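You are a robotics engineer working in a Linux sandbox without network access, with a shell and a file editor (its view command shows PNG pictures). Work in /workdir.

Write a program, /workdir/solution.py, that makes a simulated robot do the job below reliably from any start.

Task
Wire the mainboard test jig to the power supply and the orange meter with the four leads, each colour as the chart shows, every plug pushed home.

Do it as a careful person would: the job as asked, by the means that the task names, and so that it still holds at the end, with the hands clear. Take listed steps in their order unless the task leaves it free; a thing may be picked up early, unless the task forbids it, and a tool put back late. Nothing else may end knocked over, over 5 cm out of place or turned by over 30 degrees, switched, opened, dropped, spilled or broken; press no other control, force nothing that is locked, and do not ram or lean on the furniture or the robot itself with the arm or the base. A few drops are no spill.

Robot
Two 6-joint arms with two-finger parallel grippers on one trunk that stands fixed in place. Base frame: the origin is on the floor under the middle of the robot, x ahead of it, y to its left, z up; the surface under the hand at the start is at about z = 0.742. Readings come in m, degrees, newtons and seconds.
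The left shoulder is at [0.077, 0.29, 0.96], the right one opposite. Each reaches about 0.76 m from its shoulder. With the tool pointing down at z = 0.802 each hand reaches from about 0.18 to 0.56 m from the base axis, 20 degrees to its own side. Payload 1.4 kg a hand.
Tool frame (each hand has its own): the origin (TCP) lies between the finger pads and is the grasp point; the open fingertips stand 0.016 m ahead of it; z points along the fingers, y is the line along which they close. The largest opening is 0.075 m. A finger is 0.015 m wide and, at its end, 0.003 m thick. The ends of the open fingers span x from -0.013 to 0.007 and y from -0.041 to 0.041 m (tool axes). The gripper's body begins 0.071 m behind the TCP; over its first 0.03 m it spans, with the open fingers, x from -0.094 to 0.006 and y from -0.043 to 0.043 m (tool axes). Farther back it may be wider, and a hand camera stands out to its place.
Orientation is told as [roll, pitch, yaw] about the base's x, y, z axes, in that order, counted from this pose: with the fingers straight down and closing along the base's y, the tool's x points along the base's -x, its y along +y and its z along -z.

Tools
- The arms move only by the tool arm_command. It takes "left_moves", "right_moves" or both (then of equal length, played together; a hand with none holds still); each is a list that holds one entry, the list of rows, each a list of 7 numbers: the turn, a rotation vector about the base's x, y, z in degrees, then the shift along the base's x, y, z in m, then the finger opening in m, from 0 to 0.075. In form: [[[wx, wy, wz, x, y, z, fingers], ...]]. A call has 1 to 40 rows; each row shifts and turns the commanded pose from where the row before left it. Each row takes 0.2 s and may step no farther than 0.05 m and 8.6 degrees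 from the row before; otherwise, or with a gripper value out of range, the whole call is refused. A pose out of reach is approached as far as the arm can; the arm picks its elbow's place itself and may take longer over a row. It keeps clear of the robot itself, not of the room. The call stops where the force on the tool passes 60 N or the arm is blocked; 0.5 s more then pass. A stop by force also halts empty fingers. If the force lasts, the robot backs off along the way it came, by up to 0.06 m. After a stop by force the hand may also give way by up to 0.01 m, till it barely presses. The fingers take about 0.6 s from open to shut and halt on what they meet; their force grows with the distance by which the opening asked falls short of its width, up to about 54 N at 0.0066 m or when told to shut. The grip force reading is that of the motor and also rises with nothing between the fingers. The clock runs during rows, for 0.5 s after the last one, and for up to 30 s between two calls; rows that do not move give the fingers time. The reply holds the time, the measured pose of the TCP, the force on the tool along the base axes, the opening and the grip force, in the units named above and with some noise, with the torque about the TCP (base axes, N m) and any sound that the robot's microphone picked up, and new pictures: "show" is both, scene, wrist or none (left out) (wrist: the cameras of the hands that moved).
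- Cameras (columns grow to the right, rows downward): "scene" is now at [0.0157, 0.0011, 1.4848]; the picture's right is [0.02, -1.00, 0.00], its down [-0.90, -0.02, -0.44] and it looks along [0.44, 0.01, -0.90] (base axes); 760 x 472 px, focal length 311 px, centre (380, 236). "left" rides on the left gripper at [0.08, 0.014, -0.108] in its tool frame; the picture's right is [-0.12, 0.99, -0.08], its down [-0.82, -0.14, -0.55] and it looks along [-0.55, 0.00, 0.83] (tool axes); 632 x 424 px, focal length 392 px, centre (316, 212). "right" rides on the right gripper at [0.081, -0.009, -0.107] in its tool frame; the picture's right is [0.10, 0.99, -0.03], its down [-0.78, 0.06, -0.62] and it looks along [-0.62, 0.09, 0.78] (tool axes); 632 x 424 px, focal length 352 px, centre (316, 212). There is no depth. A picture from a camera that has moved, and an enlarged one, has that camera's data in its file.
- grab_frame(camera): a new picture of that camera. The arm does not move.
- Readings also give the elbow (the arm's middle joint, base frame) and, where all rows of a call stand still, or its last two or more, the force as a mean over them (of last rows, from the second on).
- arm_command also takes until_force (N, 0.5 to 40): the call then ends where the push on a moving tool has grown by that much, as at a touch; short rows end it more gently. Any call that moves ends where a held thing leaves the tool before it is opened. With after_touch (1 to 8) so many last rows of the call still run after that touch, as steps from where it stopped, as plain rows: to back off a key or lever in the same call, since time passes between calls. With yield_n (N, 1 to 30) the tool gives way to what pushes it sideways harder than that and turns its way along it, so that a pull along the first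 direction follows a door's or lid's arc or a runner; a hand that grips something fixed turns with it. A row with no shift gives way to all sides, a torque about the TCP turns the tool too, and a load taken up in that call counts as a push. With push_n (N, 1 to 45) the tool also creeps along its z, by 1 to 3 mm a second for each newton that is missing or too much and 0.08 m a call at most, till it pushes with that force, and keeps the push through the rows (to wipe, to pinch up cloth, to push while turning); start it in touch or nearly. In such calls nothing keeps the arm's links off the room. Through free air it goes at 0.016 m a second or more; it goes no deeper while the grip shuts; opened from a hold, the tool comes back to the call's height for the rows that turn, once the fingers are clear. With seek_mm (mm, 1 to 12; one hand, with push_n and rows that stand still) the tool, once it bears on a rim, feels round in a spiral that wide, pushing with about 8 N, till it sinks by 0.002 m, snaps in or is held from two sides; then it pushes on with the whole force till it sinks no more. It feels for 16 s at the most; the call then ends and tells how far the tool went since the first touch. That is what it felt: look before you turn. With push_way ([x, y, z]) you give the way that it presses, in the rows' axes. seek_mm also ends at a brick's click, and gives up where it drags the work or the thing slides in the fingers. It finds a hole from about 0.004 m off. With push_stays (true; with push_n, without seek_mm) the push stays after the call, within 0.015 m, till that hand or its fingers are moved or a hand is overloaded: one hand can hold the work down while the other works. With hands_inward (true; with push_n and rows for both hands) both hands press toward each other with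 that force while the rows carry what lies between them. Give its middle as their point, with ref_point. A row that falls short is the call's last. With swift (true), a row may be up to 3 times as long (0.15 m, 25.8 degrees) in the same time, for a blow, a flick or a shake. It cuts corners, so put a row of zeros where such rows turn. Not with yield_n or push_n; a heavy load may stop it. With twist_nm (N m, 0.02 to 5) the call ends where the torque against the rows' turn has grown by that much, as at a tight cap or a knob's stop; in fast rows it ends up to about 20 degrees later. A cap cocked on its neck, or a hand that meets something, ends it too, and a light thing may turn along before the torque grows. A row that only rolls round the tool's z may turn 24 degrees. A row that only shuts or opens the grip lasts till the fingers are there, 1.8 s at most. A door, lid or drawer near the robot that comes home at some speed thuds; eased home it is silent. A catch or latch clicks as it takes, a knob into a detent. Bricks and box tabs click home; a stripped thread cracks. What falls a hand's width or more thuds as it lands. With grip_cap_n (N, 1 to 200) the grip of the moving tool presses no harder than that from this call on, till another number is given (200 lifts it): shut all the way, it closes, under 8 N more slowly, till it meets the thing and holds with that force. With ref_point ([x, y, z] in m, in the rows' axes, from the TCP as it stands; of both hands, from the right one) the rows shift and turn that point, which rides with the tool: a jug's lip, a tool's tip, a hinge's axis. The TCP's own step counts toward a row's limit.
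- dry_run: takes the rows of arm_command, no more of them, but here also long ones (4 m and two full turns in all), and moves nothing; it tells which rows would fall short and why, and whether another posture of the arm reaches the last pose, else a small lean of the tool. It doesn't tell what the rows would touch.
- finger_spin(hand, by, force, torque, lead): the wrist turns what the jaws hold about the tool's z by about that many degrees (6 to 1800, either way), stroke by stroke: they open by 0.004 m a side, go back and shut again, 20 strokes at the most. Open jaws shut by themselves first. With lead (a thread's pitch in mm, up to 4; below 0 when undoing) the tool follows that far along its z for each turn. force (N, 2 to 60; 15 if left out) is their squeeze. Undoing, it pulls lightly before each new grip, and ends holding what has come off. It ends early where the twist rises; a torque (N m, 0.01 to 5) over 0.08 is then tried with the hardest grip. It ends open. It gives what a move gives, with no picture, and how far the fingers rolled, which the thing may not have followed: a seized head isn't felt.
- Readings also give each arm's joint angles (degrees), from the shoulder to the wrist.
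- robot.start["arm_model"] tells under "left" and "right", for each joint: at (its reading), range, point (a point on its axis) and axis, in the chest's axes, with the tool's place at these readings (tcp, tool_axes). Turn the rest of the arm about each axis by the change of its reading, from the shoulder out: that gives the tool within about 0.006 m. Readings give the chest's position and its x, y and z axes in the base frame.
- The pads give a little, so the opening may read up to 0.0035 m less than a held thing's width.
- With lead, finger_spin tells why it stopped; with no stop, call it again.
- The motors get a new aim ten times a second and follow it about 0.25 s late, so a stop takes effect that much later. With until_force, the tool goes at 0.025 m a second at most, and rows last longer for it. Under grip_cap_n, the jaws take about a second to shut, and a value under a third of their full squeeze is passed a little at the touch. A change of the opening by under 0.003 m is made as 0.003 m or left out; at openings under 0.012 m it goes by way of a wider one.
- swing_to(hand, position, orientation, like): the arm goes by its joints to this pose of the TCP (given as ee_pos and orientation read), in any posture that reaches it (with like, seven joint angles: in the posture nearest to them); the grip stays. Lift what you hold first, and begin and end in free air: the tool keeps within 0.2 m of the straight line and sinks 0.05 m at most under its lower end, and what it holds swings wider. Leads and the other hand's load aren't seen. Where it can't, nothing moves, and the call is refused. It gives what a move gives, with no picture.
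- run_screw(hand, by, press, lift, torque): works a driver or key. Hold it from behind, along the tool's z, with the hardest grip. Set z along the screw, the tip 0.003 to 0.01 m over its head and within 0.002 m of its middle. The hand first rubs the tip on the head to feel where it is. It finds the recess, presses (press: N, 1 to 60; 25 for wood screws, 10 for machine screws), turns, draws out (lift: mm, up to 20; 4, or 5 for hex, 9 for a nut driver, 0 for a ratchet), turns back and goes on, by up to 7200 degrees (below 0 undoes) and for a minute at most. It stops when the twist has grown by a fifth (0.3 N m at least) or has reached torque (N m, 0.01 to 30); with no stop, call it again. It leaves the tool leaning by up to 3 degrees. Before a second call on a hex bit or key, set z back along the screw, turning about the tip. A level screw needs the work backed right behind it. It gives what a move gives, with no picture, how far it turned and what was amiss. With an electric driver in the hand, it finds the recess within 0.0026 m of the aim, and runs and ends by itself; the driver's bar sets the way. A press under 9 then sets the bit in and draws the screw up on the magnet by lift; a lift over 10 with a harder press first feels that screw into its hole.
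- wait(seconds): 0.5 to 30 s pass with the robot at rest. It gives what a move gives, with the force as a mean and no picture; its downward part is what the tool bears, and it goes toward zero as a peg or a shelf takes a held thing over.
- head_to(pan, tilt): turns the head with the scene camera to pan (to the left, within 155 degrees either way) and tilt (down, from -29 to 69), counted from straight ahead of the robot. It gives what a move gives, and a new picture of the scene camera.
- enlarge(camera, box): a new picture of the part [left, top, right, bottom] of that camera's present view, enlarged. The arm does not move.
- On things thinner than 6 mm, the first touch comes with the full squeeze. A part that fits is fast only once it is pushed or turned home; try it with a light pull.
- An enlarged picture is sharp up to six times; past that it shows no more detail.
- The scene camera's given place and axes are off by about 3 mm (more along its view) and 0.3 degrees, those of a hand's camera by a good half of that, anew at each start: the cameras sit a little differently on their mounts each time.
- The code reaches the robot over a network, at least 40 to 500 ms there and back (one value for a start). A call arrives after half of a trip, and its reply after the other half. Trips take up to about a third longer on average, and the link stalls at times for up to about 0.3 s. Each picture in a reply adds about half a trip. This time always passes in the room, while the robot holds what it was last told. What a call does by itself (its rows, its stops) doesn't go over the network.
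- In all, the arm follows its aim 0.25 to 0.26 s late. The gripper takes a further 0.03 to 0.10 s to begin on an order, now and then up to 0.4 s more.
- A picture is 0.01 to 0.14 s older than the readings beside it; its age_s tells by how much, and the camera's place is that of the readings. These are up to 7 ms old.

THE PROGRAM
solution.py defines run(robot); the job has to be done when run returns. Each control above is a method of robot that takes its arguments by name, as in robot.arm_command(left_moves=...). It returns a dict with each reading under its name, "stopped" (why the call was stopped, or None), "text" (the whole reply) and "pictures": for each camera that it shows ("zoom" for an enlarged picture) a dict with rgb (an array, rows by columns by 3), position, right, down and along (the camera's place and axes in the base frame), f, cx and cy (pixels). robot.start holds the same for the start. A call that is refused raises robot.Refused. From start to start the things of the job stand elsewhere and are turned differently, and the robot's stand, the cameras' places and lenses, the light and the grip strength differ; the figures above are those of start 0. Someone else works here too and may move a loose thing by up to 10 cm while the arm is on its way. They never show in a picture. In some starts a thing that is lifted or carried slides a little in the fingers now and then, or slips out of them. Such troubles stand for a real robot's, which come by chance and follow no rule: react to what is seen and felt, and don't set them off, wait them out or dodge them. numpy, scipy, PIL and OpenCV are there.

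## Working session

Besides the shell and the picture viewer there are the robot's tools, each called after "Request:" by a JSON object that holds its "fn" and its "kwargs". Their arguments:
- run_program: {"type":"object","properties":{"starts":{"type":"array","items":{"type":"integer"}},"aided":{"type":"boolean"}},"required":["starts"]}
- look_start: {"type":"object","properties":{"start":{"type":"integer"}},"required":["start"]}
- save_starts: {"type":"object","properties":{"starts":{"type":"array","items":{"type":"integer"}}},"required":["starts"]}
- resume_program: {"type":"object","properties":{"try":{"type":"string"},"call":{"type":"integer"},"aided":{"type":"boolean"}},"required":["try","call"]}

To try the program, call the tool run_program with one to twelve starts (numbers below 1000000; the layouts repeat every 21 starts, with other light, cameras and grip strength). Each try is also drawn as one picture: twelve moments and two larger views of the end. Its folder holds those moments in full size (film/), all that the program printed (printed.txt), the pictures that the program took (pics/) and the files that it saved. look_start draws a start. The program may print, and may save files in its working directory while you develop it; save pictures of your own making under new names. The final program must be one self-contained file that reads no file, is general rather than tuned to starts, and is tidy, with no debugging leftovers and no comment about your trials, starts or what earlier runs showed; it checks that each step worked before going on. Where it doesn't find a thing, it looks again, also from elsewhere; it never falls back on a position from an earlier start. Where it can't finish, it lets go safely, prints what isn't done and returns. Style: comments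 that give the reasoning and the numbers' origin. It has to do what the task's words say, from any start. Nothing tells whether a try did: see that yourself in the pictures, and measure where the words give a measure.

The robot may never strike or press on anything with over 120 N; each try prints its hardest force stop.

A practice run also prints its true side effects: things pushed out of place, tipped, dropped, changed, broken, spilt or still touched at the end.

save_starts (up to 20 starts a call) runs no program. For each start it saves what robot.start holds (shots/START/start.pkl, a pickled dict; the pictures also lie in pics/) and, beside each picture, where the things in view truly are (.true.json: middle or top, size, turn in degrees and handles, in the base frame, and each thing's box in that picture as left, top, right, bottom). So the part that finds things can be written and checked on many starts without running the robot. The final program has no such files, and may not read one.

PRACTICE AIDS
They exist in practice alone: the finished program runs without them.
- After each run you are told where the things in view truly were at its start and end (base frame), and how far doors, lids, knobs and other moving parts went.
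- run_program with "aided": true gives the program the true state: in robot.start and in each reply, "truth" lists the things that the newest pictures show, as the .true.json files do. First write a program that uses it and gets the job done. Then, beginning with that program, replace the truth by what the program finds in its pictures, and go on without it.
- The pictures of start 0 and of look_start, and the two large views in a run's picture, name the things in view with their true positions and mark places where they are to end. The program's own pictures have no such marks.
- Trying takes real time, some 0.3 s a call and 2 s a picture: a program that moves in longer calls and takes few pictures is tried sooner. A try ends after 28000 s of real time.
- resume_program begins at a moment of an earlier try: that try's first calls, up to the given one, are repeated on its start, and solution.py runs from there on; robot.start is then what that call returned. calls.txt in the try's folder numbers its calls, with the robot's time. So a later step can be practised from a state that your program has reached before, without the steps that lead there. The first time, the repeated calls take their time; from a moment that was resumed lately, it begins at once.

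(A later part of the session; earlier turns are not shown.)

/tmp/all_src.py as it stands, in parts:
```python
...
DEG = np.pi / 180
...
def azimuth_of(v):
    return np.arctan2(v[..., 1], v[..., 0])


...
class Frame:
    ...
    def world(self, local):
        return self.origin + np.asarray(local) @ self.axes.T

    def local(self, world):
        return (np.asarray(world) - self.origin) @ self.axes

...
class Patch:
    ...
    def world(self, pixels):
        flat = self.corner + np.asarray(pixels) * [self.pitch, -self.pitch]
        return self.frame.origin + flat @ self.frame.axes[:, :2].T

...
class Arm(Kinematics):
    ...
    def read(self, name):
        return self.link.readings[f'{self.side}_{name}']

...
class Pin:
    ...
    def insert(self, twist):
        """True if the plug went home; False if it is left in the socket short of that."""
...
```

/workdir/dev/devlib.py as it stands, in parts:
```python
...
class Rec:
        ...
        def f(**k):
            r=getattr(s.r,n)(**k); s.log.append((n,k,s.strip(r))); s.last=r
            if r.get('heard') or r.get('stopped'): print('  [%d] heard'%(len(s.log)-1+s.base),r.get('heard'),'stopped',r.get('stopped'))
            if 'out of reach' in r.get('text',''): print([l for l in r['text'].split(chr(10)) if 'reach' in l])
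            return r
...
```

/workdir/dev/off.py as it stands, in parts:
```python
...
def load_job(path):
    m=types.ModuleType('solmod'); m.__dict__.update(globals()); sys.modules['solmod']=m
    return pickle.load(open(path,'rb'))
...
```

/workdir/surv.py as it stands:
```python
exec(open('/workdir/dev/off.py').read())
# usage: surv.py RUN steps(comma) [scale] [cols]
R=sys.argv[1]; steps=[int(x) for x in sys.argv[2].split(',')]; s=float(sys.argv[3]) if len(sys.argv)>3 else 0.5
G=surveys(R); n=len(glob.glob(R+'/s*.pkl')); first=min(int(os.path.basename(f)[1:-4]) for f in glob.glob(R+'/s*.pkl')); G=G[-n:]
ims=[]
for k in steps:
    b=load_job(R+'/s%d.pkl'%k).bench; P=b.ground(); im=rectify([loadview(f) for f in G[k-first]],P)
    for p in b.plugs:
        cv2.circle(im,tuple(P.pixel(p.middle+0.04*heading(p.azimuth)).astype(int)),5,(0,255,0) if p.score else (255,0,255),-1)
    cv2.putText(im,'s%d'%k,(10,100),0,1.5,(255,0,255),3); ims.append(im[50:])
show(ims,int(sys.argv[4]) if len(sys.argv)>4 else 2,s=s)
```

View /workdir/view/a.png

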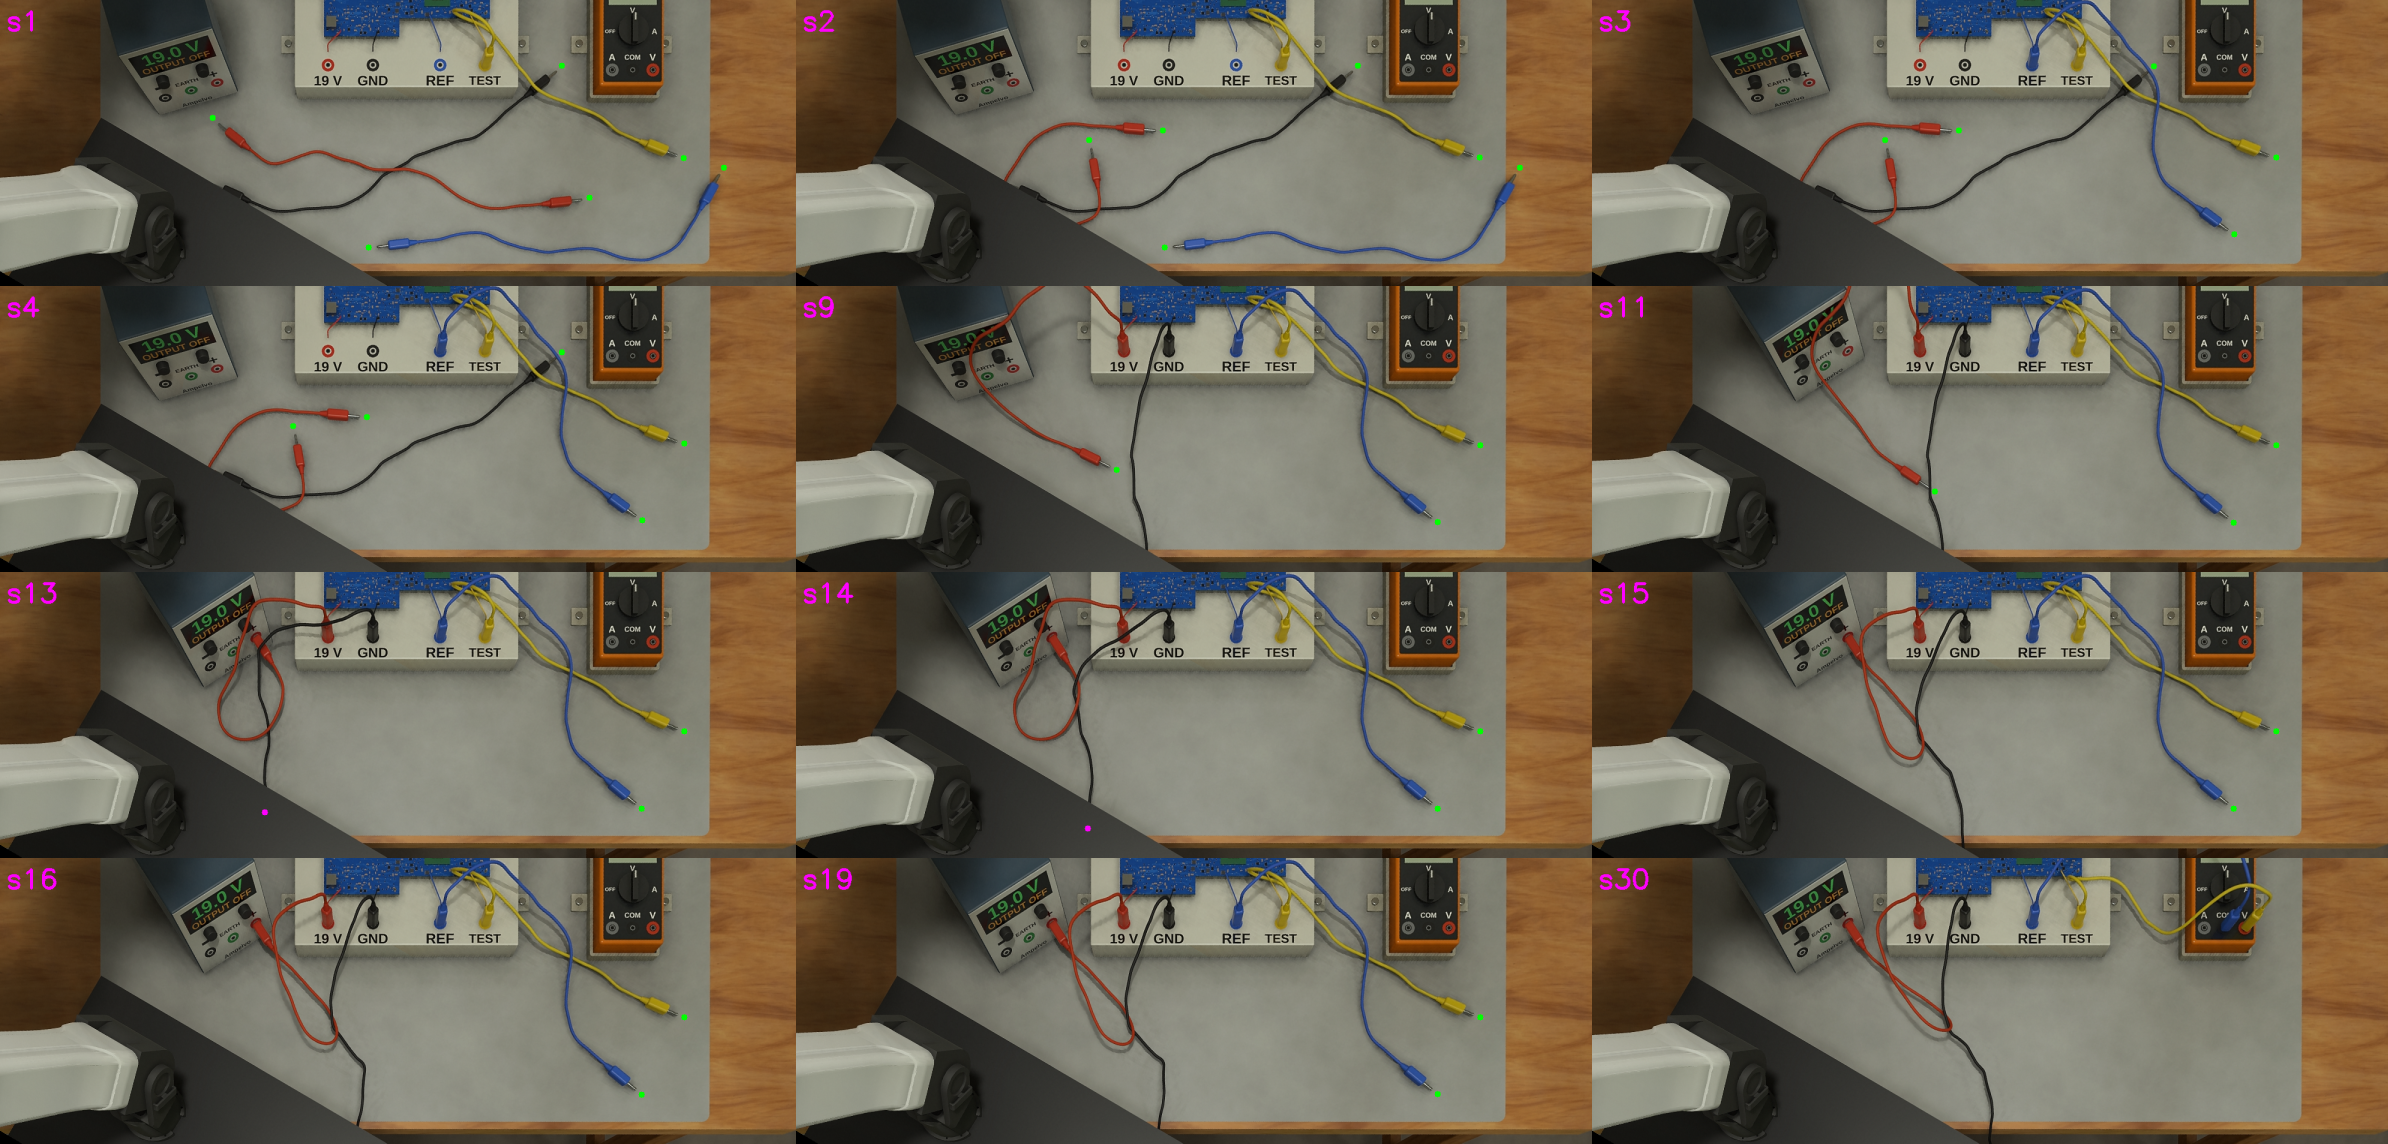

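```bash
cd /workdir && cat src/d_see.py src/e_bench.py
```

```text
# ---------------------------------------------------------------- finding things in pictures

# Colours of the leads, as multiples of the grey mat's red, green and blue.
LEAD_COLOURS = {'red': (1.3, 0.38, 0.35), 'black': (0.31, 0.3, 0.3),
                'blue': (0.38, 0.68, 1.35), 'yellow': (1.5, 1.25, 0.24)}

Ring = namedtuple('Ring', 'point score colour')


def disc(diameter):
    return cv2.getStructuringElement(cv2.MORPH_ELLIPSE, (int(diameter) | 1,) * 2)


def opened(mask, diameter):
    return cv2.morphologyEx(np.uint8(mask), cv2.MORPH_OPEN, disc(diameter)) > 0


def grown(mask, diameter):
    return cv2.dilate(np.uint8(mask), disc(diameter)) > 0


def largest_part(mask):
    labels, count = ndimage.label(mask)
    return labels == 1 + np.argmax(np.bincount(labels.ravel())[1:]) if count else mask


def pixels_of(mask):
    return np.argwhere(mask)[:, ::-1]


def peaks(score, least, spacing):
    """Local maxima of a score image as (column, row), the highest first."""
    score = np.float32(score)
    found = pixels_of((score > least) & (score == cv2.dilate(score, disc(2 * spacing))))
    return found[np.argsort(-score[found[:, 1], found[:, 0]])]


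def colour_name(rgb):
    """The nearest printed colour; black, grey and white are all 'plain'."""
    if np.ptp(rgb) < 0.2 * max(rgb) + 28:       # a colour cast makes up to 25 of it, a true colour over 60
        return 'plain'
    hue = cv2.cvtColor(np.float32([[rgb]]), cv2.COLOR_RGB2HSV)[0, 0, 0]
    hues = {'red': 0, 'yellow': 48, 'green': 135, 'blue': 220}
    return min(hues, key=lambda name: abs(wrapped((hue - hues[name]) * DEG)))


def find_rings(views, patch, radius):
    """Sockets and printed rings: places where the colour depends mostly on the distance from the middle."""
    image = np.float32(rectify(views, patch))
    reach = round(1.2 * radius / patch.pitch)
    distance = np.hypot(*np.mgrid[-reach - 1:reach + 2, -reach - 1:reach + 2])
    circles = np.maximum(1 - np.abs(distance - np.arange(reach + 1)[:, None, None]), 0)
    circles /= circles.sum()

    def power(kernel):
        return (cv2.filter2D(image, -1, kernel) ** 2).sum(-1) / kernel.sum()

    flat = power(circles.sum(0))
    variance = cv2.filter2D((image ** 2).sum(-1), -1, circles.sum(0)) - flat
    score = (sum(power(circle) for circle in circles) - flat) / (variance + 60)     # 60: the cameras' grain
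    rings = []
    for pixel in peaks(score, 0.35, reach)[:80]:
        before, after = sample(score, pixel - np.eye(2)), sample(score, pixel + np.eye(2))
        top = score[pixel[1], pixel[0]]
        middle = pixel + (after - before) / (2 * (2 * top - before - after) + 1e-9)     # the parabola's vertex
        band = middle + 0.76 * radius / patch.pitch * heading(np.arange(16) * np.pi / 8)[:, :2]
        rgb = [np.median(sample(image[..., channel], band)) for channel in range(3)]
        rings.append(Ring(patch.world(middle), top, colour_name(rgb)))
    return rings


def find_row(rings, offsets, colours, rightward):
    """The rings, from left to right, that stand in a row with about these offsets and have these colours."""
    points, rows = np.array([ring.point for ring in rings]), []
    for first, last in itertools.permutations(points, 2):
        if (last - first) @ rightward > 0 and abs(norm(last - first) / np.ptp(offsets) - 1) < 0.12:
            expected = first + np.outer((offsets - offsets[0]) / np.ptp(offsets), last - first)
            misses = norm(expected[:, None] - points)
            row = [rings[i] for i in misses.argmin(1)]
            if misses.min(1).max() < 3 * MM and sorted(ring.colour for ring in row) == sorted(colours):
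                rows.append(row)
    return max(rows, key=lambda row: sum(ring.score for ring in row), default=None)


def misfit(image, colour, darkest, brightest):
    """Each pixel's distance from a colour that may be lit more or less brightly."""
    colour = np.float32(colour)
    shade = np.clip((image * colour).sum(-1) / ((colour ** 2).sum(-1) + 1e-6), darkest, brightest)
    return norm(image - shade[..., None] * colour)


def lead_maps(image, mat):
    """For each lead colour, how surely (0 to 1) each pixel has it rather than another's or the background's."""
    small = cv2.medianBlur(cv2.resize(image, None, fx=0.25, fy=0.25, interpolation=cv2.INTER_AREA), 15)
    background = np.float32(cv2.resize(small, image.shape[1::-1]) / mat)
    image = np.float32(cv2.GaussianBlur(image, (0, 0), 0.6) / mat)
    misfits = {name: misfit(image, colour, 0.5, 1.3) for name, colour in LEAD_COLOURS.items()}
    misfits['background'] = np.minimum(misfit(image, background, 0.7, 1.1), misfit(image, (1, 1, 1), 0.75, 2))
    maps = {}
    for name in LEAD_COLOURS:
        others = np.min([value for other, value in misfits.items() if other != name], axis=0)
        maps[name] = np.clip(0.5 + (others - misfits[name] - 0.04) / (others + misfits[name] + 0.04), 0, 1)
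    return maps


def beyond_polygon(places, corners):
    """About how far each place lies outside a convex polygon; negative inside."""
    normals = unit((np.roll(corners, 1, axis=0) - corners)[:, ::-1] * [1, -1])
    normals *= np.where((normals * (corners - corners.mean(0))).sum(1) < 0, -1, 1)[:, None]
    return (places @ normals.T - (corners * normals).sum(1)).max(1)


def outline_weights(places, outside, blur):
    """Weights that take the mean just inside an outline less the mean just outside it."""
    weights = -outside * np.exp(-0.5 * (outside / blur) ** 2)
    weights /= np.where(weights > 0, weights[weights > 0].sum(), -weights[weights < 0].sum())
    return places[np.abs(outside) < 3 * blur], weights[np.abs(outside) < 3 * blur]


def fit_shape(image, patch, shape, points, azimuths):
    """The level pose near the given candidates at which a shape's weighted samples of the image sum highest.

    `shape` gives sample places and weights for an azimuth. Returns the score, the place and the azimuth."""
    def score(point, azimuth):
        places, weights = shape(azimuth)
        return sample(image, patch.pixel(point[..., None, :] + places @ turn(UP, azimuth)[:, :2].T)) @ weights

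    scores = np.array([score(points, azimuth) for azimuth in azimuths])
    a, p = np.unravel_index(scores.argmax(), scores.shape)

    def pose(x):
        return points[p] + [x[0] * MM, x[1] * MM, 0], azimuths[a] + x[2] * 2 * DEG

    best = minimize(lambda x: -score(*pose(x)), np.zeros(3), method='Nelder-Mead',
                    options={'initial_simplex': np.eye(4, 3), 'xatol': 0.05})
    return -best.fun, *pose(best.x)


def trace(toll, start, end=None):
    """The pixels of the cheapest way through an image of tolls, on which a cable costs 1 and all else more.

    Without an end, the way leads to where it has gained the most by following the cable."""
    index = np.arange(toll.size).reshape(toll.shape)
    steps = [(index[:, :-1], index[:, 1:], 1), (index[:-1], index[1:], 1),
             (index[:-1, :-1], index[1:, 1:], 2 ** 0.5), (index[:-1, 1:], index[1:, :-1], 2 ** 0.5)]
    here, there, length = np.hstack([np.reshape(np.broadcast_arrays(*step), (3, -1)) for step in steps])
    here, there = here.astype(int), there.astype(int)
    graph = sparse.csr_matrix((length * (toll.flat[here] + toll.flat[there]) / 2, (here, there)), (toll.size,) * 2)

    def node(pixel):
        return np.ravel_multi_index(np.int32(pixel[::-1] + 0.5), toll.shape, mode='clip')

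    costs, previous = dijkstra(graph, directed=False, indices=node(start), return_predecessors=True)
    if end is None:
        gains = 4 * norm(pixels_of(toll > 0) - start) - costs
        way = [np.where(toll.ravel() < 2, gains, -np.inf).argmax()]
    else:
        way = [node(end)]
    while previous[way[-1]] >= 0:
        way.append(previous[way[-1]])
    return np.transpose(np.unravel_index(way[::-1], toll.shape))[:, ::-1]


# ---------------------------------------------------------------- the bench

# Sizes of the equipment, measured in rectified pictures. They all vary together by a few percent,
# so each is multiplied by the scale that the length of the jig's row of sockets gives.
JIG_SOCKETS, JIG_HEIGHT = np.array([-103, -44, 44, 103]) * MM, 28 * MM
METER_SOCKETS, METER_HEIGHT = np.array([-26, 0, 26]) * MM, 32 * MM
SUPPLY_SOCKETS, SUPPLY_SOCKET_HEIGHT = np.array([-35.1, 0, 35.1]) * MM, 33 * MM
SUPPLY_SIZE, SUPPLY_RIM = np.array([112, 145, 126]) * MM, 2 * MM       # the panel stands out of the blue case by its rim
SUPPLY_PIVOT = np.array([0, 0.16, 0])       # what the supply turns about when its front is pushed aside
RING_RADIUS = 8.5 * MM
PLUG_WIDTH, PLUG_LENGTH, PIN_LENGTH, SLEEVE_LENGTH = 12 * MM, 29 * MM, 16 * MM, 10 * MM
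LEAD_LENGTH = 0.465         # between the middles of its plugs; the one size that does not vary
ARCH_HEIGHT = 0.13          # how high a cable rises from a plug that stands in the jig or the meter

# The sockets from left to right, on the bench as on the chart.
SOCKET_NAMES = ['supply -', 'supply EARTH', 'supply +', 'jig 19 V', 'jig GND', 'jig REF', 'jig TEST',
                'meter A', 'meter COM', 'meter V']

BASE = Frame(np.zeros(3), np.eye(3))
BASE_PLATE = Box(BASE, [-0.1, -0.43, 0.75], [0.16, 0.43, 0.87])      # the robot's, on which both arms stand
MAT = Box(BASE, [-0.41, -0.25, -1], [0.41, -0.03, 1])       # its part in front of the devices, in the bench's frame

Socket = namedtuple('Socket', 'panel colour')       # the panel's origin is the hole, its z points out of it
# A plug that lies on the bench: the middle of its body, the heading of its pin, and how clearly it shows.
Plug = namedtuple('Plug', 'colour middle azimuth score')


class Bench:
    """What the scene camera has found.

    `frame` lies on the bench top under the middle of the jig's sockets: x runs along them to the
    right, y toward the wall."""

    def __init__(self, link):
        self.link = link
        self.height = 0.742         # good to about 0.01 m; calibrating an arm measures it
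        self.sockets, self.plugs = {}, []
        self.wired, self.snapped = {}, {}       # by socket: its plug's colour, and whether that was heard to go home

    def photograph(self, points, focal=1150, pan=0):
        """Views that show the points; a focal length of 1150 px resolves 0.75 mm on the bench."""
        whole = View(self.link.call('head_to', pan=pan, tilt=58)['pictures']['scene'])
        return self.link.enlarge('scene', whole, points, focal)

    def find_fixtures(self, views):
        """Locate the jig and the meter in its cradle, both of which are screwed down, and the chart behind the jig."""
        ahead = Frame.level([0, 0, self.height + JIG_HEIGHT], -90 * DEG)
        rings = find_rings(views, Patch(ahead, (-0.6, 0.6), (0.2, 0.8), 0.8 * MM), RING_RADIUS)
        jig = find_row(rings, JIG_SOCKETS, ['red', 'plain', 'blue', 'yellow'], ahead.axes[:, 0])
        meter = find_row(rings, METER_SOCKETS, ['plain', 'plain', 'red'], ahead.axes[:, 0])
        if not (jig and meter):
            raise Failed('the sockets of the jig and the meter were not found')
        self.eye = views[0].frame.origin
        row = jig[-1].point - jig[0].point
        self.scale = norm(row) / np.ptp(JIG_SOCKETS)
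        for name, ring in zip(SOCKET_NAMES[3:], jig + meter):
            top = self.height + self.scale * (JIG_HEIGHT if 'jig' in name else METER_HEIGHT)
            point = pierce(self.eye, ring.point - self.eye, Frame.level(top * UP, 0))
            self.sockets[name] = Socket(Frame.level(point, azimuth_of(row)), ring.colour)
        middle = np.mean([self.sockets[name].panel.origin for name in SOCKET_NAMES[3:7]], axis=0)
        self.frame = Frame.level(np.r_[middle[:2], self.height], azimuth_of(row))
        # The chart, 0.42 m wide, leans against the wall by about 7 degrees.
        leaning = Frame(self.frame.world([0, 0.126, 0]), self.frame.axes @ turn([1, 0, 0], 82.5 * DEG))
        self.chart = Patch(leaning, (-0.21, 0.21), (0.05, 0.34), 0.7 * MM)

    def plane(self, height):
        return Frame(self.frame.world(height * UP), self.frame.axes)

    def read_chart(self, views):
        """The lead colour for each socket that gets one: the colour of the line below its ring on the chart."""
        rings = find_rings(views, self.chart, 9.5 * MM)
        level = np.median([ring.point[2] for ring in rings[:len(SOCKET_NAMES)]] or [0])
        rings = [ring for ring in rings if abs(ring.point[2] - level) < 5 * MM and ring.score > 0.6]
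        rings.sort(key=lambda ring: self.frame.local(ring.point)[0])
        unlike = sum(ring.colour != self.sockets[name].colour for ring, name in zip(rings[3:], SOCKET_NAMES[3:]))
        if len(rings) != len(SOCKET_NAMES) or unlike > 1:
            raise Failed("the chart's rings do not match the sockets")
        self.supply_colours = [ring.colour for ring in rings[:3]]
        image = cv2.medianBlur(rectify(views, self.chart), 3)
        image = image * (180 / np.median(image, axis=(0, 1)))       # the paper becomes a neutral light grey
        wiring = {}
        for name, ring in zip(SOCKET_NAMES, rings):
            column, row = np.round(self.chart.pixel(ring.point) + [0, 35 * MM / self.chart.pitch]).astype(int)
            colour = 'black' if image[row, column].max() < 80 else colour_name(image[row, column])
            if colour in LEAD_COLOURS:
                wiring[name] = colour
        if sorted(wiring.values()) != sorted(2 * list(LEAD_COLOURS)):
            raise Failed('the chart does not show two ends for each lead')
        return wiring

    def find_supply(self, views):
        """Fit the outline of the supply's blue case. `supply` lies under the middle of its front panel, y into the case."""
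        width, depth, height = self.scale * SUPPLY_SIZE
        patch = Patch(self.plane(height / 2), (-0.6, 0.05), (-0.28, 0.26), MM)
        image = np.float32(cv2.GaussianBlur(rectify(views, patch), (0, 0), 1) / self.mat)
        # Hue is used because shade changes it little: 0 for the mat, 0.2 for the case, 0.55 for lead and mainboard.
        blueness = (image[..., 2] - image[..., 0]) / (image[..., 2] + image[..., 0] + 0.05)
        blueness[(blueness > 0.36) | (image[..., 0] > 0.8)] = 0
        case = largest_part(opened(blueness > 0.09, 21))
        if not case.any():
            raise Failed('the supply was not found')
        likeness = np.clip(2 * blueness / np.median(blueness[case]) - 0.5, 0, 1)
        corners = Box(BASE, [-width / 2, SUPPLY_RIM - depth / 2, -height / 2],
                      [width / 2, depth / 2 - SUPPLY_RIM, height / 2]).corners()
        top, walls = [1, 3, 7, 5], [[0, 1, 3, 2], [4, 5, 7, 6], [2, 3, 7, 6]]      # left, right and back

        def shape(azimuth):
            eye = Frame.level(middle, azimuth).local(self.eye)
            outline = pierce(eye, corners - eye, BASE)[:, :2]
            places = np.transpose(grid(*[np.arange(-0.16, 0.16, 0.7 * blur)] * 2))
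            outside = beyond_polygon(places, outline[top])
            for wall in walls:
                centre, beyond = corners[wall].mean(0), beyond_polygon(places, outline[wall])
                facing = unit(centre) @ unit(eye - centre)
                # Walls help the rough search only, and not at a grazing angle, where they mirror the room.
                if facing > 0.3 and blur > 5 * MM:
                    outside = np.minimum(outside, beyond)
                elif facing > 0:
                    outside[beyond < 0] = 1
            return outline_weights(places, outside, blur)

        middle = patch.world(pixels_of(case).mean(0))
        azimuths = azimuth_of(self.frame.axes[:, 0]) + np.arange(-100, 101, 5) * DEG
        for blur in (10 * MM, 5 * MM, 3 * MM):
            near = middle + np.transpose(grid(*[np.arange(-6, 7) * blur] * 2, [0]))
            score, middle, *azimuths = fit_shape(likeness, patch, shape, near, azimuths)
        if score < 0.5:
            raise Failed("the supply's outline was not found")
        self.place_supply(Frame.level(middle, azimuths[0]) @ Frame.level([0, -depth / 2, -height / 2], 0))

    def place_supply(self, frame):
        self.supply = frame
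        for name, offset, colour in zip(SOCKET_NAMES, SUPPLY_SOCKETS, self.supply_colours):
            hole = self.supply.world(self.scale * np.array([offset, 0, SUPPLY_SOCKET_HEIGHT]))
            self.sockets[name] = Socket(Frame(hole, self.supply.axes @ turn([1, 0, 0], 90 * DEG)), colour)

    def devices(self):
        """Boxes round the three devices, their knobs and the plugs that are in."""
        meter = Frame(np.r_[self.sockets['meter COM'].panel.origin[:2], self.height], self.frame.axes)
        width, depth, height = SUPPLY_SIZE / MM
        boxes = [(self.frame, [-150, -31, 0], [150, 100, JIG_HEIGHT / MM]),
                 (self.frame, [-110, 30, 0], [115, 104, 42]),                   # the mainboard
                 (self.frame, [-166, 30, 0], [166, 60, 6]),                     # the mounting tabs
                 (meter, [-47, -25, 0], [47, 130, METER_HEIGHT / MM]),
                 (meter, [-22, 28, 0], [22, 74, 48]),                           # the range dial
                 (meter, [-68, 40, 0], [68, 70, 6]),
                 (self.supply, [-width / 2, 0, 0], [width / 2, depth, height]),
                 (self.supply, [-34, -10, 66], [-18, 0, 81]),                   # the knobs
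                 (self.supply, [18, -10, 66], [34, 0, 81])]
        boxes += [(self.sockets[name].panel, [-7, -7, 0], [7, 7, 40]) for name in self.wired]
        return [Box(frame, np.multiply(low, self.scale * MM), np.multiply(high, self.scale * MM))
                for frame, low, high in boxes]

    def open_ground(self, patch, eye):
        """Mask of where the bench top is not hidden from `eye` by a device or the robot's base plate."""
        mask = np.uint8(np.abs(self.frame.local(patch.points())[..., 1] + 0.07) < 0.2)
        for box in self.devices() + [BASE_PLATE]:
            corners = box.corners()
            corners[:, 2] = np.minimum(corners[:, 2], eye[2] - 0.03)
            outline = patch.pixel(pierce(eye, corners - eye, patch.frame))
            cv2.fillConvexPoly(mask, cv2.convexHull(np.int32(np.round(outline))), 0)
        return mask

    def find_plugs(self, colour, likeness, patch, eye):
        """The plugs that show in one colour's map, the clearest first."""
        half_length, half_width, sleeve = self.scale * np.array([PLUG_LENGTH / 2, PLUG_WIDTH / 2, SLEEVE_LENGTH])
        places = np.transpose(grid(np.linspace(-1, 1, 41) * (half_length + sleeve), np.linspace(-13, 13, 23) * MM))
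        thickness = cv2.GaussianBlur(likeness, (0, 0), 5 * MM / patch.pitch)
        plugs = []
        for pixel in peaks(thickness, 0.45, 15 * MM / patch.pitch)[:12]:
            near = patch.world(pixel)

            def shape(azimuth):
                # Seen at a slant, the body's sides widen its outline.
                slant = np.abs(Frame.level(eye, azimuth).local(near)[:2]) / (eye[2] - near[2])
                body = (np.abs(places) - [half_length, half_width] - 0.6 * half_width * slant).max(1)
                tail = np.maximum(places[:, 0], np.abs(places[:, 1]) - half_width / 2)
                return outline_weights(places, np.minimum(body, tail), 2.5 * MM)

            around = near + np.transpose(grid(*[np.arange(-6, 7, 3) * MM] * 2, [0]))
            fits = [fit_shape(likeness, patch, shape, around, np.arange(0, 360, 10) * DEG)]
            fits.append(fit_shape(likeness, patch, shape, around, [fits[0][2] + np.pi]))
            score, middle, azimuth = max(fits, key=lambda fit: fit[0])
            plugs.append(Plug(colour, middle, azimuth, score))
        return [plug for plug in sorted(plugs, key=lambda plug: -plug.score) if plug.score > 0.6 and
                not any(other.score > plug.score and norm(other.middle - plug.middle) < 10 * MM for other in plugs)]

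    def ground(self):
        """The part of the bench where leads may lie, at the height of a lying plug's axis."""
        return Patch(self.plane(self.scale * PLUG_WIDTH / 2), (-0.54, 0.52), (-0.28, 0.14), 0.8 * MM)

    def survey(self, views):
        """Locate everything that is loose."""
        patch = self.ground()
        self.mat = np.median(rectify(views, Patch(self.frame, (-0.3, 0.3), (-0.2, -0.06), 3 * MM)), axis=(0, 1))
        self.find_supply(views)
        self.visible = self.open_ground(patch, self.eye)
        self.maps, self.cables, self.plugs, self.unseen = {}, {}, [], []
        for colour, likeness in lead_maps(rectify(views, patch), self.mat).items():
            self.maps[colour] = self.visible * likeness
            self.cables[colour] = patch.world(pixels_of(opened(likeness > 0.5, 3)))
            plugs = self.find_plugs(colour, self.maps[colour], patch, self.eye)
            for name in [name for name in self.wired if self.wired[name] == colour]:
                core = self.sockets[name].panel.world(np.transpose(grid([-3, 0, 3], [-3, 0, 3], range(10, 29, 2))) * MM)
                shown = np.mean(sample(likeness, patch.pixel(pierce(self.eye, core - self.eye, patch.frame))) > 0.5)
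                # Cables may hide over half of a plug, but one that did not snap has to show clearly that it stands.
                if shown < (0.3 if self.snapped[name] else 0.85):
                    self.unseen.append(name)
                    spare = len(plugs) + len(self.anchors(colour)) > 2
                    if spare or self.link.pops or not self.snapped[name] or self.is_bare(views, name):
                        del self.wired[name]
            self.plugs += plugs[:2 - len(self.anchors(colour))]
        self.plugs += [self.hidden_plug(colour) for colour in self.maps
                       if len(self.anchors(colour)) < 2 and all(plug.colour != colour for plug in self.plugs)]
        self.link.pops = 0

    def is_bare(self, views, name):
        """A bare socket's ring scores over 0.7, what is left of it round a plug 0.63 at most."""
        patch = Patch(self.sockets[name].panel, (-0.02, 0.02), (-0.02, 0.02), 0.8 * MM)
        return any(ring.score > 0.7 and norm(ring.point - patch.frame.origin) < 8 * MM
                   for ring in find_rings(views, patch, self.scale * RING_RADIUS))

    def anchors(self, colour):
        """Where the lead's cable leaves those of its plugs that are in."""
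        return [self.sockets[name].panel.world((PLUG_LENGTH + SLEEVE_LENGTH) * UP)
                for name in self.wired if self.wired[name] == colour]

    def follow(self, colour, start, end=None):
        """Points along a lead. Where its colour is missing, it rather runs under something than over bare ground."""
        patch = self.ground()
        cover = cv2.dilate(np.max([*self.maps.values(), 1.0 - self.visible], axis=0), disc(3))
        toll = 1 + 10 * (1 - cv2.GaussianBlur(self.maps[colour], (0, 0), 1)) ** 2 + 30 * (1 - cover)
        ends = [patch.pixel(pierce(self.eye, point - self.eye, patch.frame))
                for point in (start, end) if point is not None]
        return patch.world(ndimage.gaussian_filter1d(trace(toll, *ends) * 1.0, 6, axis=0, mode='nearest'))

    def hidden_plug(self, colour):
        """A stand-in for a plug that does not show: where its cable is last seen."""
        seen = largest_part(opened(self.maps[colour] > 0.6, 3))
        if not seen.any():
            raise Failed(f'the {colour} lead was not found')
        course = self.follow(colour, self.follow(colour, self.ground().world(pixels_of(seen)[0]))[-1])
        for anchor in self.anchors(colour):
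            course = course if norm(course[0] - anchor) > norm(course[-1] - anchor) else course[::-1]
        return Plug(colour, course[0], azimuth_of(course[0] - course[:30][-1]), 0)

    def course(self, plug):
        """Points along the cable, from this plug on."""
        others = [other.middle for other in self.plugs if other.colour == plug.colour and other is not plug]
        return self.follow(plug.colour, plug.middle, *others, *self.anchors(plug.colour))

    def uncovered(self, plug):
        """The points of the cable's course up to where it first runs under another lead."""
        course = self.course(plug)
        pixels = self.ground().pixel(course)
        covered = np.any([sample(self.maps[other], pixels) > 0.7 for other in self.maps if other != plug.colour], axis=0)
        return course[:1 + np.argmax(np.r_[covered, True])]

    def cable_over(self, name, colour):
        """The place and heading of another lead's cable that a plug of this colour would pinch in the socket, or None."""
        panel, ring = self.sockets[name]
        for other in sorted(set(LEAD_COLOURS) - {colour, ring, 'black'}):       # the holes themselves are black
            points = pierce(self.eye, self.cables[other] - self.eye, panel.moved(4 * MM * panel.axes[:, 2]))
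            gaps = norm(panel.local(points)[:, :2])
            if np.sum(gaps < RING_RADIUS) > 10:         # a plug's corners reach as far as the ring
                near = points[gaps < 15 * MM]
                return near.mean(0), azimuth_of(np.linalg.eigh(np.cov(near.T))[1][:, -1])
        return None

    def slack(self, colour, points):
        """By how much the lead's loose plug could go beyond the points; the bends at its two ends take 0.055 m."""
        return np.min([LEAD_LENGTH - 0.055 - norm(points - anchor) for anchor in self.anchors(colour)] +
                      [np.ones(len(points))], axis=0)

    def crowding(self, colour, middles, azimuths, width):
        """The area (mm2) of cables and plugs where the fingers would land round things of that colour and width."""
        along, across = grid(np.arange(-22, 17, 2) * MM, np.arange(-18, 19, 2) * MM)
        offsets = np.c_[along, across, 0 * along] @ np.swapaxes(turn(UP, azimuths), -1, -2)
        pixels = self.ground().pixel(middles[..., None, :] + offsets)
        beside = np.abs(across) > width / 2 + 4 * MM
        return 4 * np.any([(sample(likeness, pixels) > 0.6) & (beside | (other != colour))
                           for other, likeness in self.maps.items()], axis=0).sum(-1)

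    def free_ground(self, colour, points):
        """How far the points lie from the other leads and from where the mat ends or is hidden."""
        patch = self.ground()
        free = self.visible & (MAT.distance(self.frame.local(patch.points())) < 0)
        for other, likeness in self.maps.items():
            free &= (likeness < 0.6) | (other == colour)
        return sample(ndimage.distance_transform_edt(free), patch.pixel(points)) * patch.pitch
```

```bash
cd /workdir && cat dev/devlib.py | head -70; cat dev/off.py; cat fr.py; ls runs/065_start113 | head -50; sed -n 476,496p runs/065_start113/calls.txt | cut -c1-200
```

```text
import pickle,time,sys,types
np.set_printoptions(precision=4,suppress=True,linewidth=250,legacy='1.25')
class Rec:
    def __init__(s,robot): s.r=robot; s.log=[('start',{},s.strip(robot.start))]; s.Refused=robot.Refused; s.start=robot.start; s.last=robot.start; s.base=0
    def strip(s,r):
        r=dict(r); r['pictures']={c:{k:v for k,v in p.items() if k!='rgb'} for c,p in r.get('pictures',{}).items()}; return r
    def __getattr__(s,n):
        if n.startswith('__'): raise AttributeError(n)
        def f(**k):
            r=getattr(s.r,n)(**k); s.log.append((n,k,s.strip(r))); s.last=r
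            if r.get('heard') or r.get('stopped'): print('  [%d] heard'%(len(s.log)-1+s.base),r.get('heard'),'stopped',r.get('stopped'))
            if 'out of reach' in r.get('text',''): print([l for l in r['text'].split(chr(10)) if 'reach' in l])
            return r
        return f
    def save(s): pickle.dump(s.log,open('log.pkl','wb'))
def _mod():
    m=types.ModuleType('solmod'); m.__dict__.update(globals()); m.__name__='solmod'; sys.modules['solmod']=m
    for v in list(globals().values()):
        if isinstance(v,type) and v.__module__==__name__: v.__module__='solmod'
    Link.__getstate__=lambda s:{'x':0}
def keep(rb,name,state):
    _mod(); pickle.dump(state,open(name+'.pkl','wb')); print('KEPT',name,'at call',len(rb.log)-1+rb.base,'t',round(rb.last.get('time',0)),'cpu',round(time.process_time()))
def back(rb,path):
    _mod(); st=pickle.load(open(path,'rb')); st.link.robot=rb; st.link.readings=rb.start; st.link.snaps=0; st.link.pops=0; return st
def true_plug(rb,near,cam='scene'):
    T=[t for t in rb.last.get('truth',[]) if 'plug' in t['name']]
    return min(T,key=lambda t:norm(t['centre']-near)) if T else None
def plug_of(b,col,i): return sorted([p for p in b.plugs if p.colour==col],key=lambda p:b.frame.local(p.middle)[0])[i]
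def tp(rb,near,cam='scene'):
    r=rb.grab_frame(camera=cam); t=true_plug(rb,near)
    return t
import sys,json,glob,os,pickle,time
import numpy as np, cv2
np.set_printoptions(precision=4,suppress=True,linewidth=220)
_src=''.join(open(f).read() for f in sorted(glob.glob('/workdir/src/*.py')))
open('/tmp/all_src.py','w').write(_src)
exec(compile(_src,'/tmp/all_src.py','exec'))
def loadpic(f):
    p=json.load(open(f[:-4]+'.json')); p['rgb']=cv2.imread(f)[...,::-1].copy(); return p
def loadview(f): return View(loadpic(f))
def show(ims,cols=2,out='/workdir/view/a.png',s=1):
    ims=[i if i.ndim==3 else np.dstack([i]*3) for i in ims]
    ims=[np.clip(i,0,255).astype(np.uint8) for i in ims]
    if s!=1: ims=[cv2.resize(i,None,fx=s,fy=s,interpolation=cv2.INTER_AREA if s<1 else cv2.INTER_CUBIC) for i in ims]
    h=max(i.shape[0] for i in ims);w=max(i.shape[1] for i in ims)
    ims=[np.pad(i,((0,h-i.shape[0]),(0,w-i.shape[1]),(0,0))) for i in ims]
    while len(ims)%cols: ims.append(ims[0]*0)
    cv2.imwrite(out,np.vstack([np.hstack(ims[i:i+cols]) for i in range(0,len(ims),cols)])[...,::-1])
def survey_data(n,run='020'):
    d=f'/workdir/runs/{run}_start{n}'
    Z=[loadview(f) for f in sorted(glob.glob(d+'/pics/*zoom.png'))]
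    whole=loadview(sorted(glob.glob(d+'/pics/*scene.png'))[-1])
    log=pickle.load(open(d+'/log.pkl','rb'))
    return whole,Z,log[4][2]['truth']
def shot_truth(n):
    j=json.load(open(glob.glob(f'/workdir/shots/{n%21}/**/*scene*.true.json',recursive=True)[0])); return j if isinstance(j,list) else j.get('things',j)
def bench_of(n):
    whole,Z,truth=survey_data(n)
    b=Bench(None); b.height=np.median([t['foot_top_z'][0] for t in truth if 'plug' in t['name']])
    V=[whole]+Z; b.find_fixtures(V); b.wiring=b.read_chart(V); b.survey(V)
    return b,V,truth
def overlay(b):
    P=b.ground(); im=np.full(P.shape+(3,),200.0)
    for c,m in b.maps.items(): im+=m[...,None]*(np.array(LEAD_COLOURS[c])*140-im)
    im=np.uint8(im)
    for p in b.plugs:
        a=P.pixel(p.middle).astype(int);e=P.pixel(p.middle+0.04*heading(p.azimuth)).astype(int)
        cv2.line(im,tuple(a),tuple(e),(0,160,0),2);cv2.putText(im,'%.2f'%p.score,tuple(a+[0,-15]),0,0.8,(150,0,150),2)
    return im
class FakeRobot:
    class Refused(Exception): pass
    def __init__(s,n): s.start=pickle.load(open(f'/workdir/shots/{n%21}/start.pkl','rb'))
def fake_arm(n,side):
    class A(Arm):
        fq=Arm.PARK
        @property
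        def q(s): return s.fq
        def move(s,path,rest=0): s.path=path; s.fq=path[-1]
    return A(Link(FakeRobot(n)),side)
def scat(x,y,c=None,w=270,h=170,yr=None,line=False):
    im=np.full((h,w,3),255,np.uint8);x=np.asarray(x);y=np.asarray(y);y0,y1=(y.min(),y.max()) if yr is None else (np.median(y)-yr,np.median(y)+yr)
    P=np.c_[10+(w-20)*(x-x.min())/(np.ptp(x)+1e-9),h-14-(h-28)*(y-y0)/(y1-y0+1e-9)].astype(int)
    for i,p in enumerate(P): cv2.circle(im,tuple(p),3,(220,0,0) if c is None or c[i] else (0,0,220),-1)
    if line: cv2.polylines(im,[P.astype(np.int32)],False,(0,0,0))
    cv2.putText(im,'x %.2f..%.2f y %.2f..%.2f'%(x.min(),x.max(),y0,y1),(3,11),0,0.38,(0,0,0));im[-1]=0;im[:,-1]=0;return im
def bench_any(n):
    if n!=10: return bench_of(n or 21)[0]
    V=[loadview(f) for f in sorted(glob.glob(f'/workdir/runs/021_start10/pics/*.png'))[3:12]]
    b=Bench(None);b.height=0.741;b.find_fixtures(V);b.wiring=b.read_chart(V);b.survey(V);return b
def benches():
    if not os.path.exists('/tmp/benches.pkl'):
        B=[bench_any(n) for n in range(11)]
        for b in B: b.views=None
        pickle.dump(B,open('/tmp/benches.pkl','wb'))
    return pickle.load(open('/tmp/benches.pkl','rb'))
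import types
def load_job(path):
    m=types.ModuleType('solmod'); m.__dict__.update(globals()); sys.modules['solmod']=m
    return pickle.load(open(path,'rb'))
def sights(R):
    fs=sorted(glob.glob(R+"/pics/*.png"),key=lambda f:int(os.path.basename(f).split("_")[0]))
    return [(a,b) for a,b in zip(fs,fs[1:]) if ('left' in a or 'right' in a) and 'zoom' in b][4:]
def surveys(R):
    G=[];cur=None
    for f in sorted(glob.glob(R+'/pics/*.png'),key=lambda f:int(os.path.basename(f).split('_')[0])):
        if 'scene' in f: cur=[f]; G.append(cur)
        elif 'zoom' in f and cur is not None: cur.append(f)
        else: cur=None
    return [g for g in G if len(g)>2]
import pickle,sys,numpy as np
L=pickle.load(open('/workdir/runs/%s/log.pkl'%sys.argv[1],'rb')); side=sys.argv[2]
for i in range(int(sys.argv[3]),int(sys.argv[4])+1):
    n,a,r=L[i]
    if side+'_ee_pos' in r: print(i,n[:3],[k[0] for k in a if 'moves' in k],r[side+'_ee_pos'],r[side+'_wrist_force'],r[side+'_wrist_torque'],r[side+'_grip_width'],np.round(r[side+'_joint angles']).astype(int).tolist(),r.get('heard') or '',(r['stopped'] or '')[30:75])
calls.txt
film
film.png
hang_1_0.jpg
hang_2_0.jpg
hang_3_0.jpg
hang_5_0.jpg
log.pkl
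pics
printed.txt
s0.pkl
s1.pkl
s10.pkl
s11.pkl
s12.pkl
s13.pkl
s14.pkl
s15.pkl
s16.pkl
s17.pkl
s18.pkl
s19.pkl
s2.pkl
s20.pkl
s21.pkl
s22.pkl
s23.pkl
s24.pkl
s25.pkl
s26.pkl
s3.pkl
s4.pkl
s5.pkl
s6.pkl
s7.pkl
s8.pkl
s9.pkl
solution.py
476 797.3 s enlarge
477 812.1 s arm_command
478 813.2 s arm_command
479 814.2 s arm_command
480 815.2 s arm_command
481 818.2 s arm_command
482 819.4 s arm_command
483 826.6 s arm_command
484 827.7 s head_to
485 827.9 s enlarge
486 828.0 s enlarge
487 828.2 s enlarge
488 828.4 s enlarge
489 828.5 s enlarge
490 828.7 s enlarge
491 828.9 s enlarge
492 841.6 s arm_command
493 842.7 s arm_command
494 843.7 s arm_command
495 844.7 s arm_command
496 847.7 s arm_command
```

```bash
cd /workdir && python3 fr.py 065_start113 left 476 530 | cut -c1-200
```

```text
477 arm ['l'] [0.2219, 0.4788, 0.9255] [-1.2, -2.7, -0.8] [0.02, -0.04, -0.02] 0.0 [-65, 16, 0, 106, 73, 60, -21]  
478 arm ['l'] [0.2196, 0.4782, 0.9026] [-0.9, -1.0, 1.3] [-0.07, -0.02, 0.03] 0.0 [-65, 19, 0, 109, 70, 60, -21]  
479 arm ['l'] [0.22, 0.4793, 0.8865] [-0.3, -0.1, 1.9] [0.02, -0.01, -0.01] 0.0 [-65, 20, 0, 111, 66, 60, -21]  
480 arm ['l'] [0.2193, 0.4791, 0.8774] [-0.2, 0.1, 1.2] [0.02, 0.0, 0.01] 0.0 [-65, 21, 0, 112, 64, 60, -21]  
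481 arm ['l'] [0.2492, 0.4507, 0.9206] [-0.3, 0.6, -1.9] [0.08, 0.02, -0.02] 0.0 [-57, 14, 0, 111, 68, 59, -13]  
482 arm ['l'] [0.2495, 0.4508, 0.9216] [0.8, 2.1, -1.3] [0.01, 0.03, -0.03] 0.0259 [-57, 14, 0, 111, 68, 59, -13]  
483 arm ['l'] [0.2769, 0.3, 1.2502] [-0.5, -0.8, 2.1] [0.04, -0.01, -0.02] 0.0259 [-1, -28, 0, 74, 74, 89, 0]  
484 hea [] [0.2769, 0.3, 1.2502] [0.6, 0.4, 2.1] [0.02, -0.03, 0.0] 0.0259 [-1, -28, 0, 74, 74, 89, 0]  
492 arm ['l'] [0.2167, 0.477, 0.9249] [-1.0, -3.5, -1.7] [-0.01, 0.0, -0.03] 0.0 [-67, 4, 0, 118, 62, 56, -26]  
493 arm ['l'] [0.2178, 0.4777, 0.9025] [-0.7, 0.8, 1.4] [-0.03, 0.02, -0.04] 0.0 [-67, 6, 0, 121, 57, 56, -26]  
494 arm ['l'] [0.2172, 0.4774, 0.8868] [-0.1, 0.7, 1.3] [-0.01, 0.04, -0.03] 0.0 [-67, 8, 0, 124, 53, 56, -26]  
495 arm ['l'] [0.218, 0.4771, 0.8771] [-0.1, 0.0, 1.0] [0.03, 0.01, -0.04] 0.0 [-67, 9, 0, 125, 50, 56, -26]  
496 arm ['l'] [0.2492, 0.449, 0.9225] [-0.7, 1.5, -3.2] [0.05, 0.04, -0.01] 0.0 [-58, 1, 0, 122, 56, 56, -15]  
497 arm ['l'] [0.2497, 0.449, 0.9234] [-0.1, 0.2, 0.0] [0.06, 0.04, -0.01] 0.0259 [-58, 1, 0, 122, 56, 56, -15]  
498 arm ['l'] [0.2786, 0.2982, 1.2524] [-1.0, 1.5, -3.4] [0.0, -0.03, 0.04] 0.0259 [0, -28, 0, 73, 74, 90, 1]  
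499 hea [] [0.2787, 0.2981, 1.2524] [-0.5, 0.1, -2.2] [-0.02, -0.06, 0.02] 0.0259 [0, -28, 0, 73, 74, 90, 1]  
507 arm ['l'] [0.2204, 0.4809, 0.9224] [-1.6, -3.9, -1.0] [0.0, -0.06, -0.04] 0.0 [-63, 23, 0, 100, 79, 64, -18]  
508 arm ['l'] [0.2205, 0.479, 0.9023] [-0.6, 1.1, 1.2] [-0.03, 0.0, -0.03] 0.0 [-63, 25, 0, 103, 75, 64, -18]  
509 arm ['l'] [0.2212, 0.4795, 0.8856] [-1.5, -2.8, -0.4] [-0.01, -0.02, -0.02] 0.0 [-63, 26, 0, 105, 72, 64, -18]  
510 arm ['l'] [0.2216, 0.4799, 0.8769] [0.2, 0.0, 1.4] [-0.02, -0.01, -0.04] 0.0 [-63, 27, 0, 106, 70, 64, -18]  
511 arm ['l'] [0.2501, 0.4503, 0.9209] [0.7, 2.8, -2.3] [0.04, -0.01, -0.05] 0.0 [-56, 20, 0, 105, 74, 62, -11]  
512 arm ['l'] [0.2505, 0.4496, 0.9219] [0.0, 1.4, -0.5] [0.05, 0.05, -0.08] 0.0259 [-55, 20, 0, 105, 75, 62, -10]  
513 arm ['l'] [0.2786, 0.2998, 1.2505] [-0.6, -0.3, -2.3] [-0.04, -0.05, -0.02] 0.0259 [-2, -28, 0, 74, 74, 88, 0]  
514 hea [] [0.2787, 0.2998, 1.2505] [-0.7, 0.6, -2.9] [-0.04, -0.04, -0.01] 0.0259 [-2, -28, 0, 74, 74, 88, 0]  
522 arm ['l'] [0.214, 0.4603, 0.9237] [0.4, -0.4, 1.6] [0.0, 0.06, 0.08] 0.0 [-69, -3, 0, 126, 57, 53, -23]  
523 arm ['l'] [0.2168, 0.4606, 0.901] [-0.9, 0.2, 1.8] [0.01, 0.06, -0.02] 0.0 [-69, -1, 0, 130, 51, 52, -23]  
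524 arm ['l'] [0.2169, 0.4607, 0.8865] [-1.1, 0.2, 1.0] [0.0, 0.09, -0.04] 0.0 [-69, 1, 0, 132, 47, 52, -23]  
525 arm ['l'] [0.2165, 0.4595, 0.8765] [-1.0, -1.4, -0.3] [0.01, -0.01, -0.02] 0.0 [-69, 2, 0, 133, 44, 52, -23]  
526 arm ['l'] [0.2485, 0.4348, 0.9224] [-0.6, 0.3, -1.3] [0.09, 0.02, -0.05] 0.0 [-59, -7, 0, 130, 49, 53, -11]  
527 arm ['l'] [0.249, 0.4346, 0.9233] [0.5, 0.5, -2.4] [0.06, 0.02, -0.02] 0.0259 [-59, -7, 0, 130, 49, 53, -10]  
528 arm ['l'] [0.2761, 0.2985, 1.2498] [-0.1, 1.2, 2.3] [0.02, 0.05, -0.03] 0.0259 [-1, -28, 0, 73, 75, 88, -1]  
529 hea [] [0.2761, 0.2985, 1.2498] [0.6, 0.4, 0.8] [0.03, 0.01, -0.05] 0.0259 [-1, -28, 0, 73, 75, 88, -1]  
```

```bash
cd /workdir && cat > t25.py <<'EOF'
import sys; sys.path.insert(0,'dev')
exec(open('dev/off.py').read())
for R in sys.argv[1:]:
    t=open(R+'/printed.txt').read()
    if 'turning supply' not in t: continue
    import re
    j0=load_job(R+'/s0.pkl'); f0=j0.bench.supply
    print(R, 'scale',round(j0.bench.scale,3))
    for m in re.finditer(r'turning supply (\S+)\n(?:.*\n)*?KEPT (s\d+)',t):
        j=load_job(R+'/%s.pkl'%m.group(2)); f=j.bench.supply
        print('  ',m.group(1),m.group(2),(f0.local(f.origin)*1e3).round(0),(f0.local(f.world([0,0.145,0]))*1e3).round(0),round(azimuth_of(f.axes[:,0]@f0.axes)/DEG,1))
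EOF
python3 t25.py runs/06[3-5]_start* runs/05[3-9]_start* runs/06[0-2]_start* 2>&1 | tail -50; python3 surv.py runs/065_start113 5,6,8,13,15,26 0.8 2
```

```text
runs/063_start92 scale 0.986
   14.0 s8 [21. -1.  0.] [ 14. 143.   0.] 2.9
   14.0 s9 [50. -4.  0.] [ 18. 137.   0.] 12.5
runs/065_start113 scale 0.986
   14.0 s6 [-0. -0.  0.] [  0. 145.   0.] -0.1
   14.0 s7 [-0. -0.  0.] [ -0. 145.   0.] -0.0
   14.0 s8 [13. -4.  0.] [ -2. 140.   0.] 5.8
   14.0 s9 [14. -5.  0.] [ -1. 139.   0.] 6.0
   14.0 s10 [17. -5.  0.] [ -2. 138.   0.] 7.9
   14.0 s11 [18. -5.  0.] [ -2. 138.   0.] 7.9
   14.0 s12 [18. -6.  0.] [ -2. 138.   0.] 7.8
   14.0 s13 [18. -6.  0.] [ -2. 137.   0.] 8.0
   7.0 s19 [14.  2.  0.] [ -7. 145.   0.] 8.3
   7.0 s20 [14.  2.  0.] [ -7. 145.   0.] 8.4
   7.0 s21 [14.  1.  0.] [ -7. 145.   0.] 8.3
   7.0 s22 [14.  1.  0.] [ -7. 145.   0.] 8.4
   7.0 s23 [14.  1.  0.] [ -7. 145.   0.] 8.4
   7.0 s24 [14.  1.  0.] [ -7. 145.   0.] 8.4
   7.0 s25 [14.  1.  0.] [ -7. 145.   0.] 8.4
   7.0 s26 [15.  1.  0.] [ -7. 145.   0.] 8.3
runs/065_start92 scale 0.985
   14.0 s10 [24. -2.  0.] [  6. 141.   0.] 7.3
   14.0 s11 [55. -2.  0.] [ 14. 138.   0.] 16.4
runs/053_start71 scale 0.986
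   14.0 s8 [44.  1.  0.] [ 12. 143.   0.] 12.8
```

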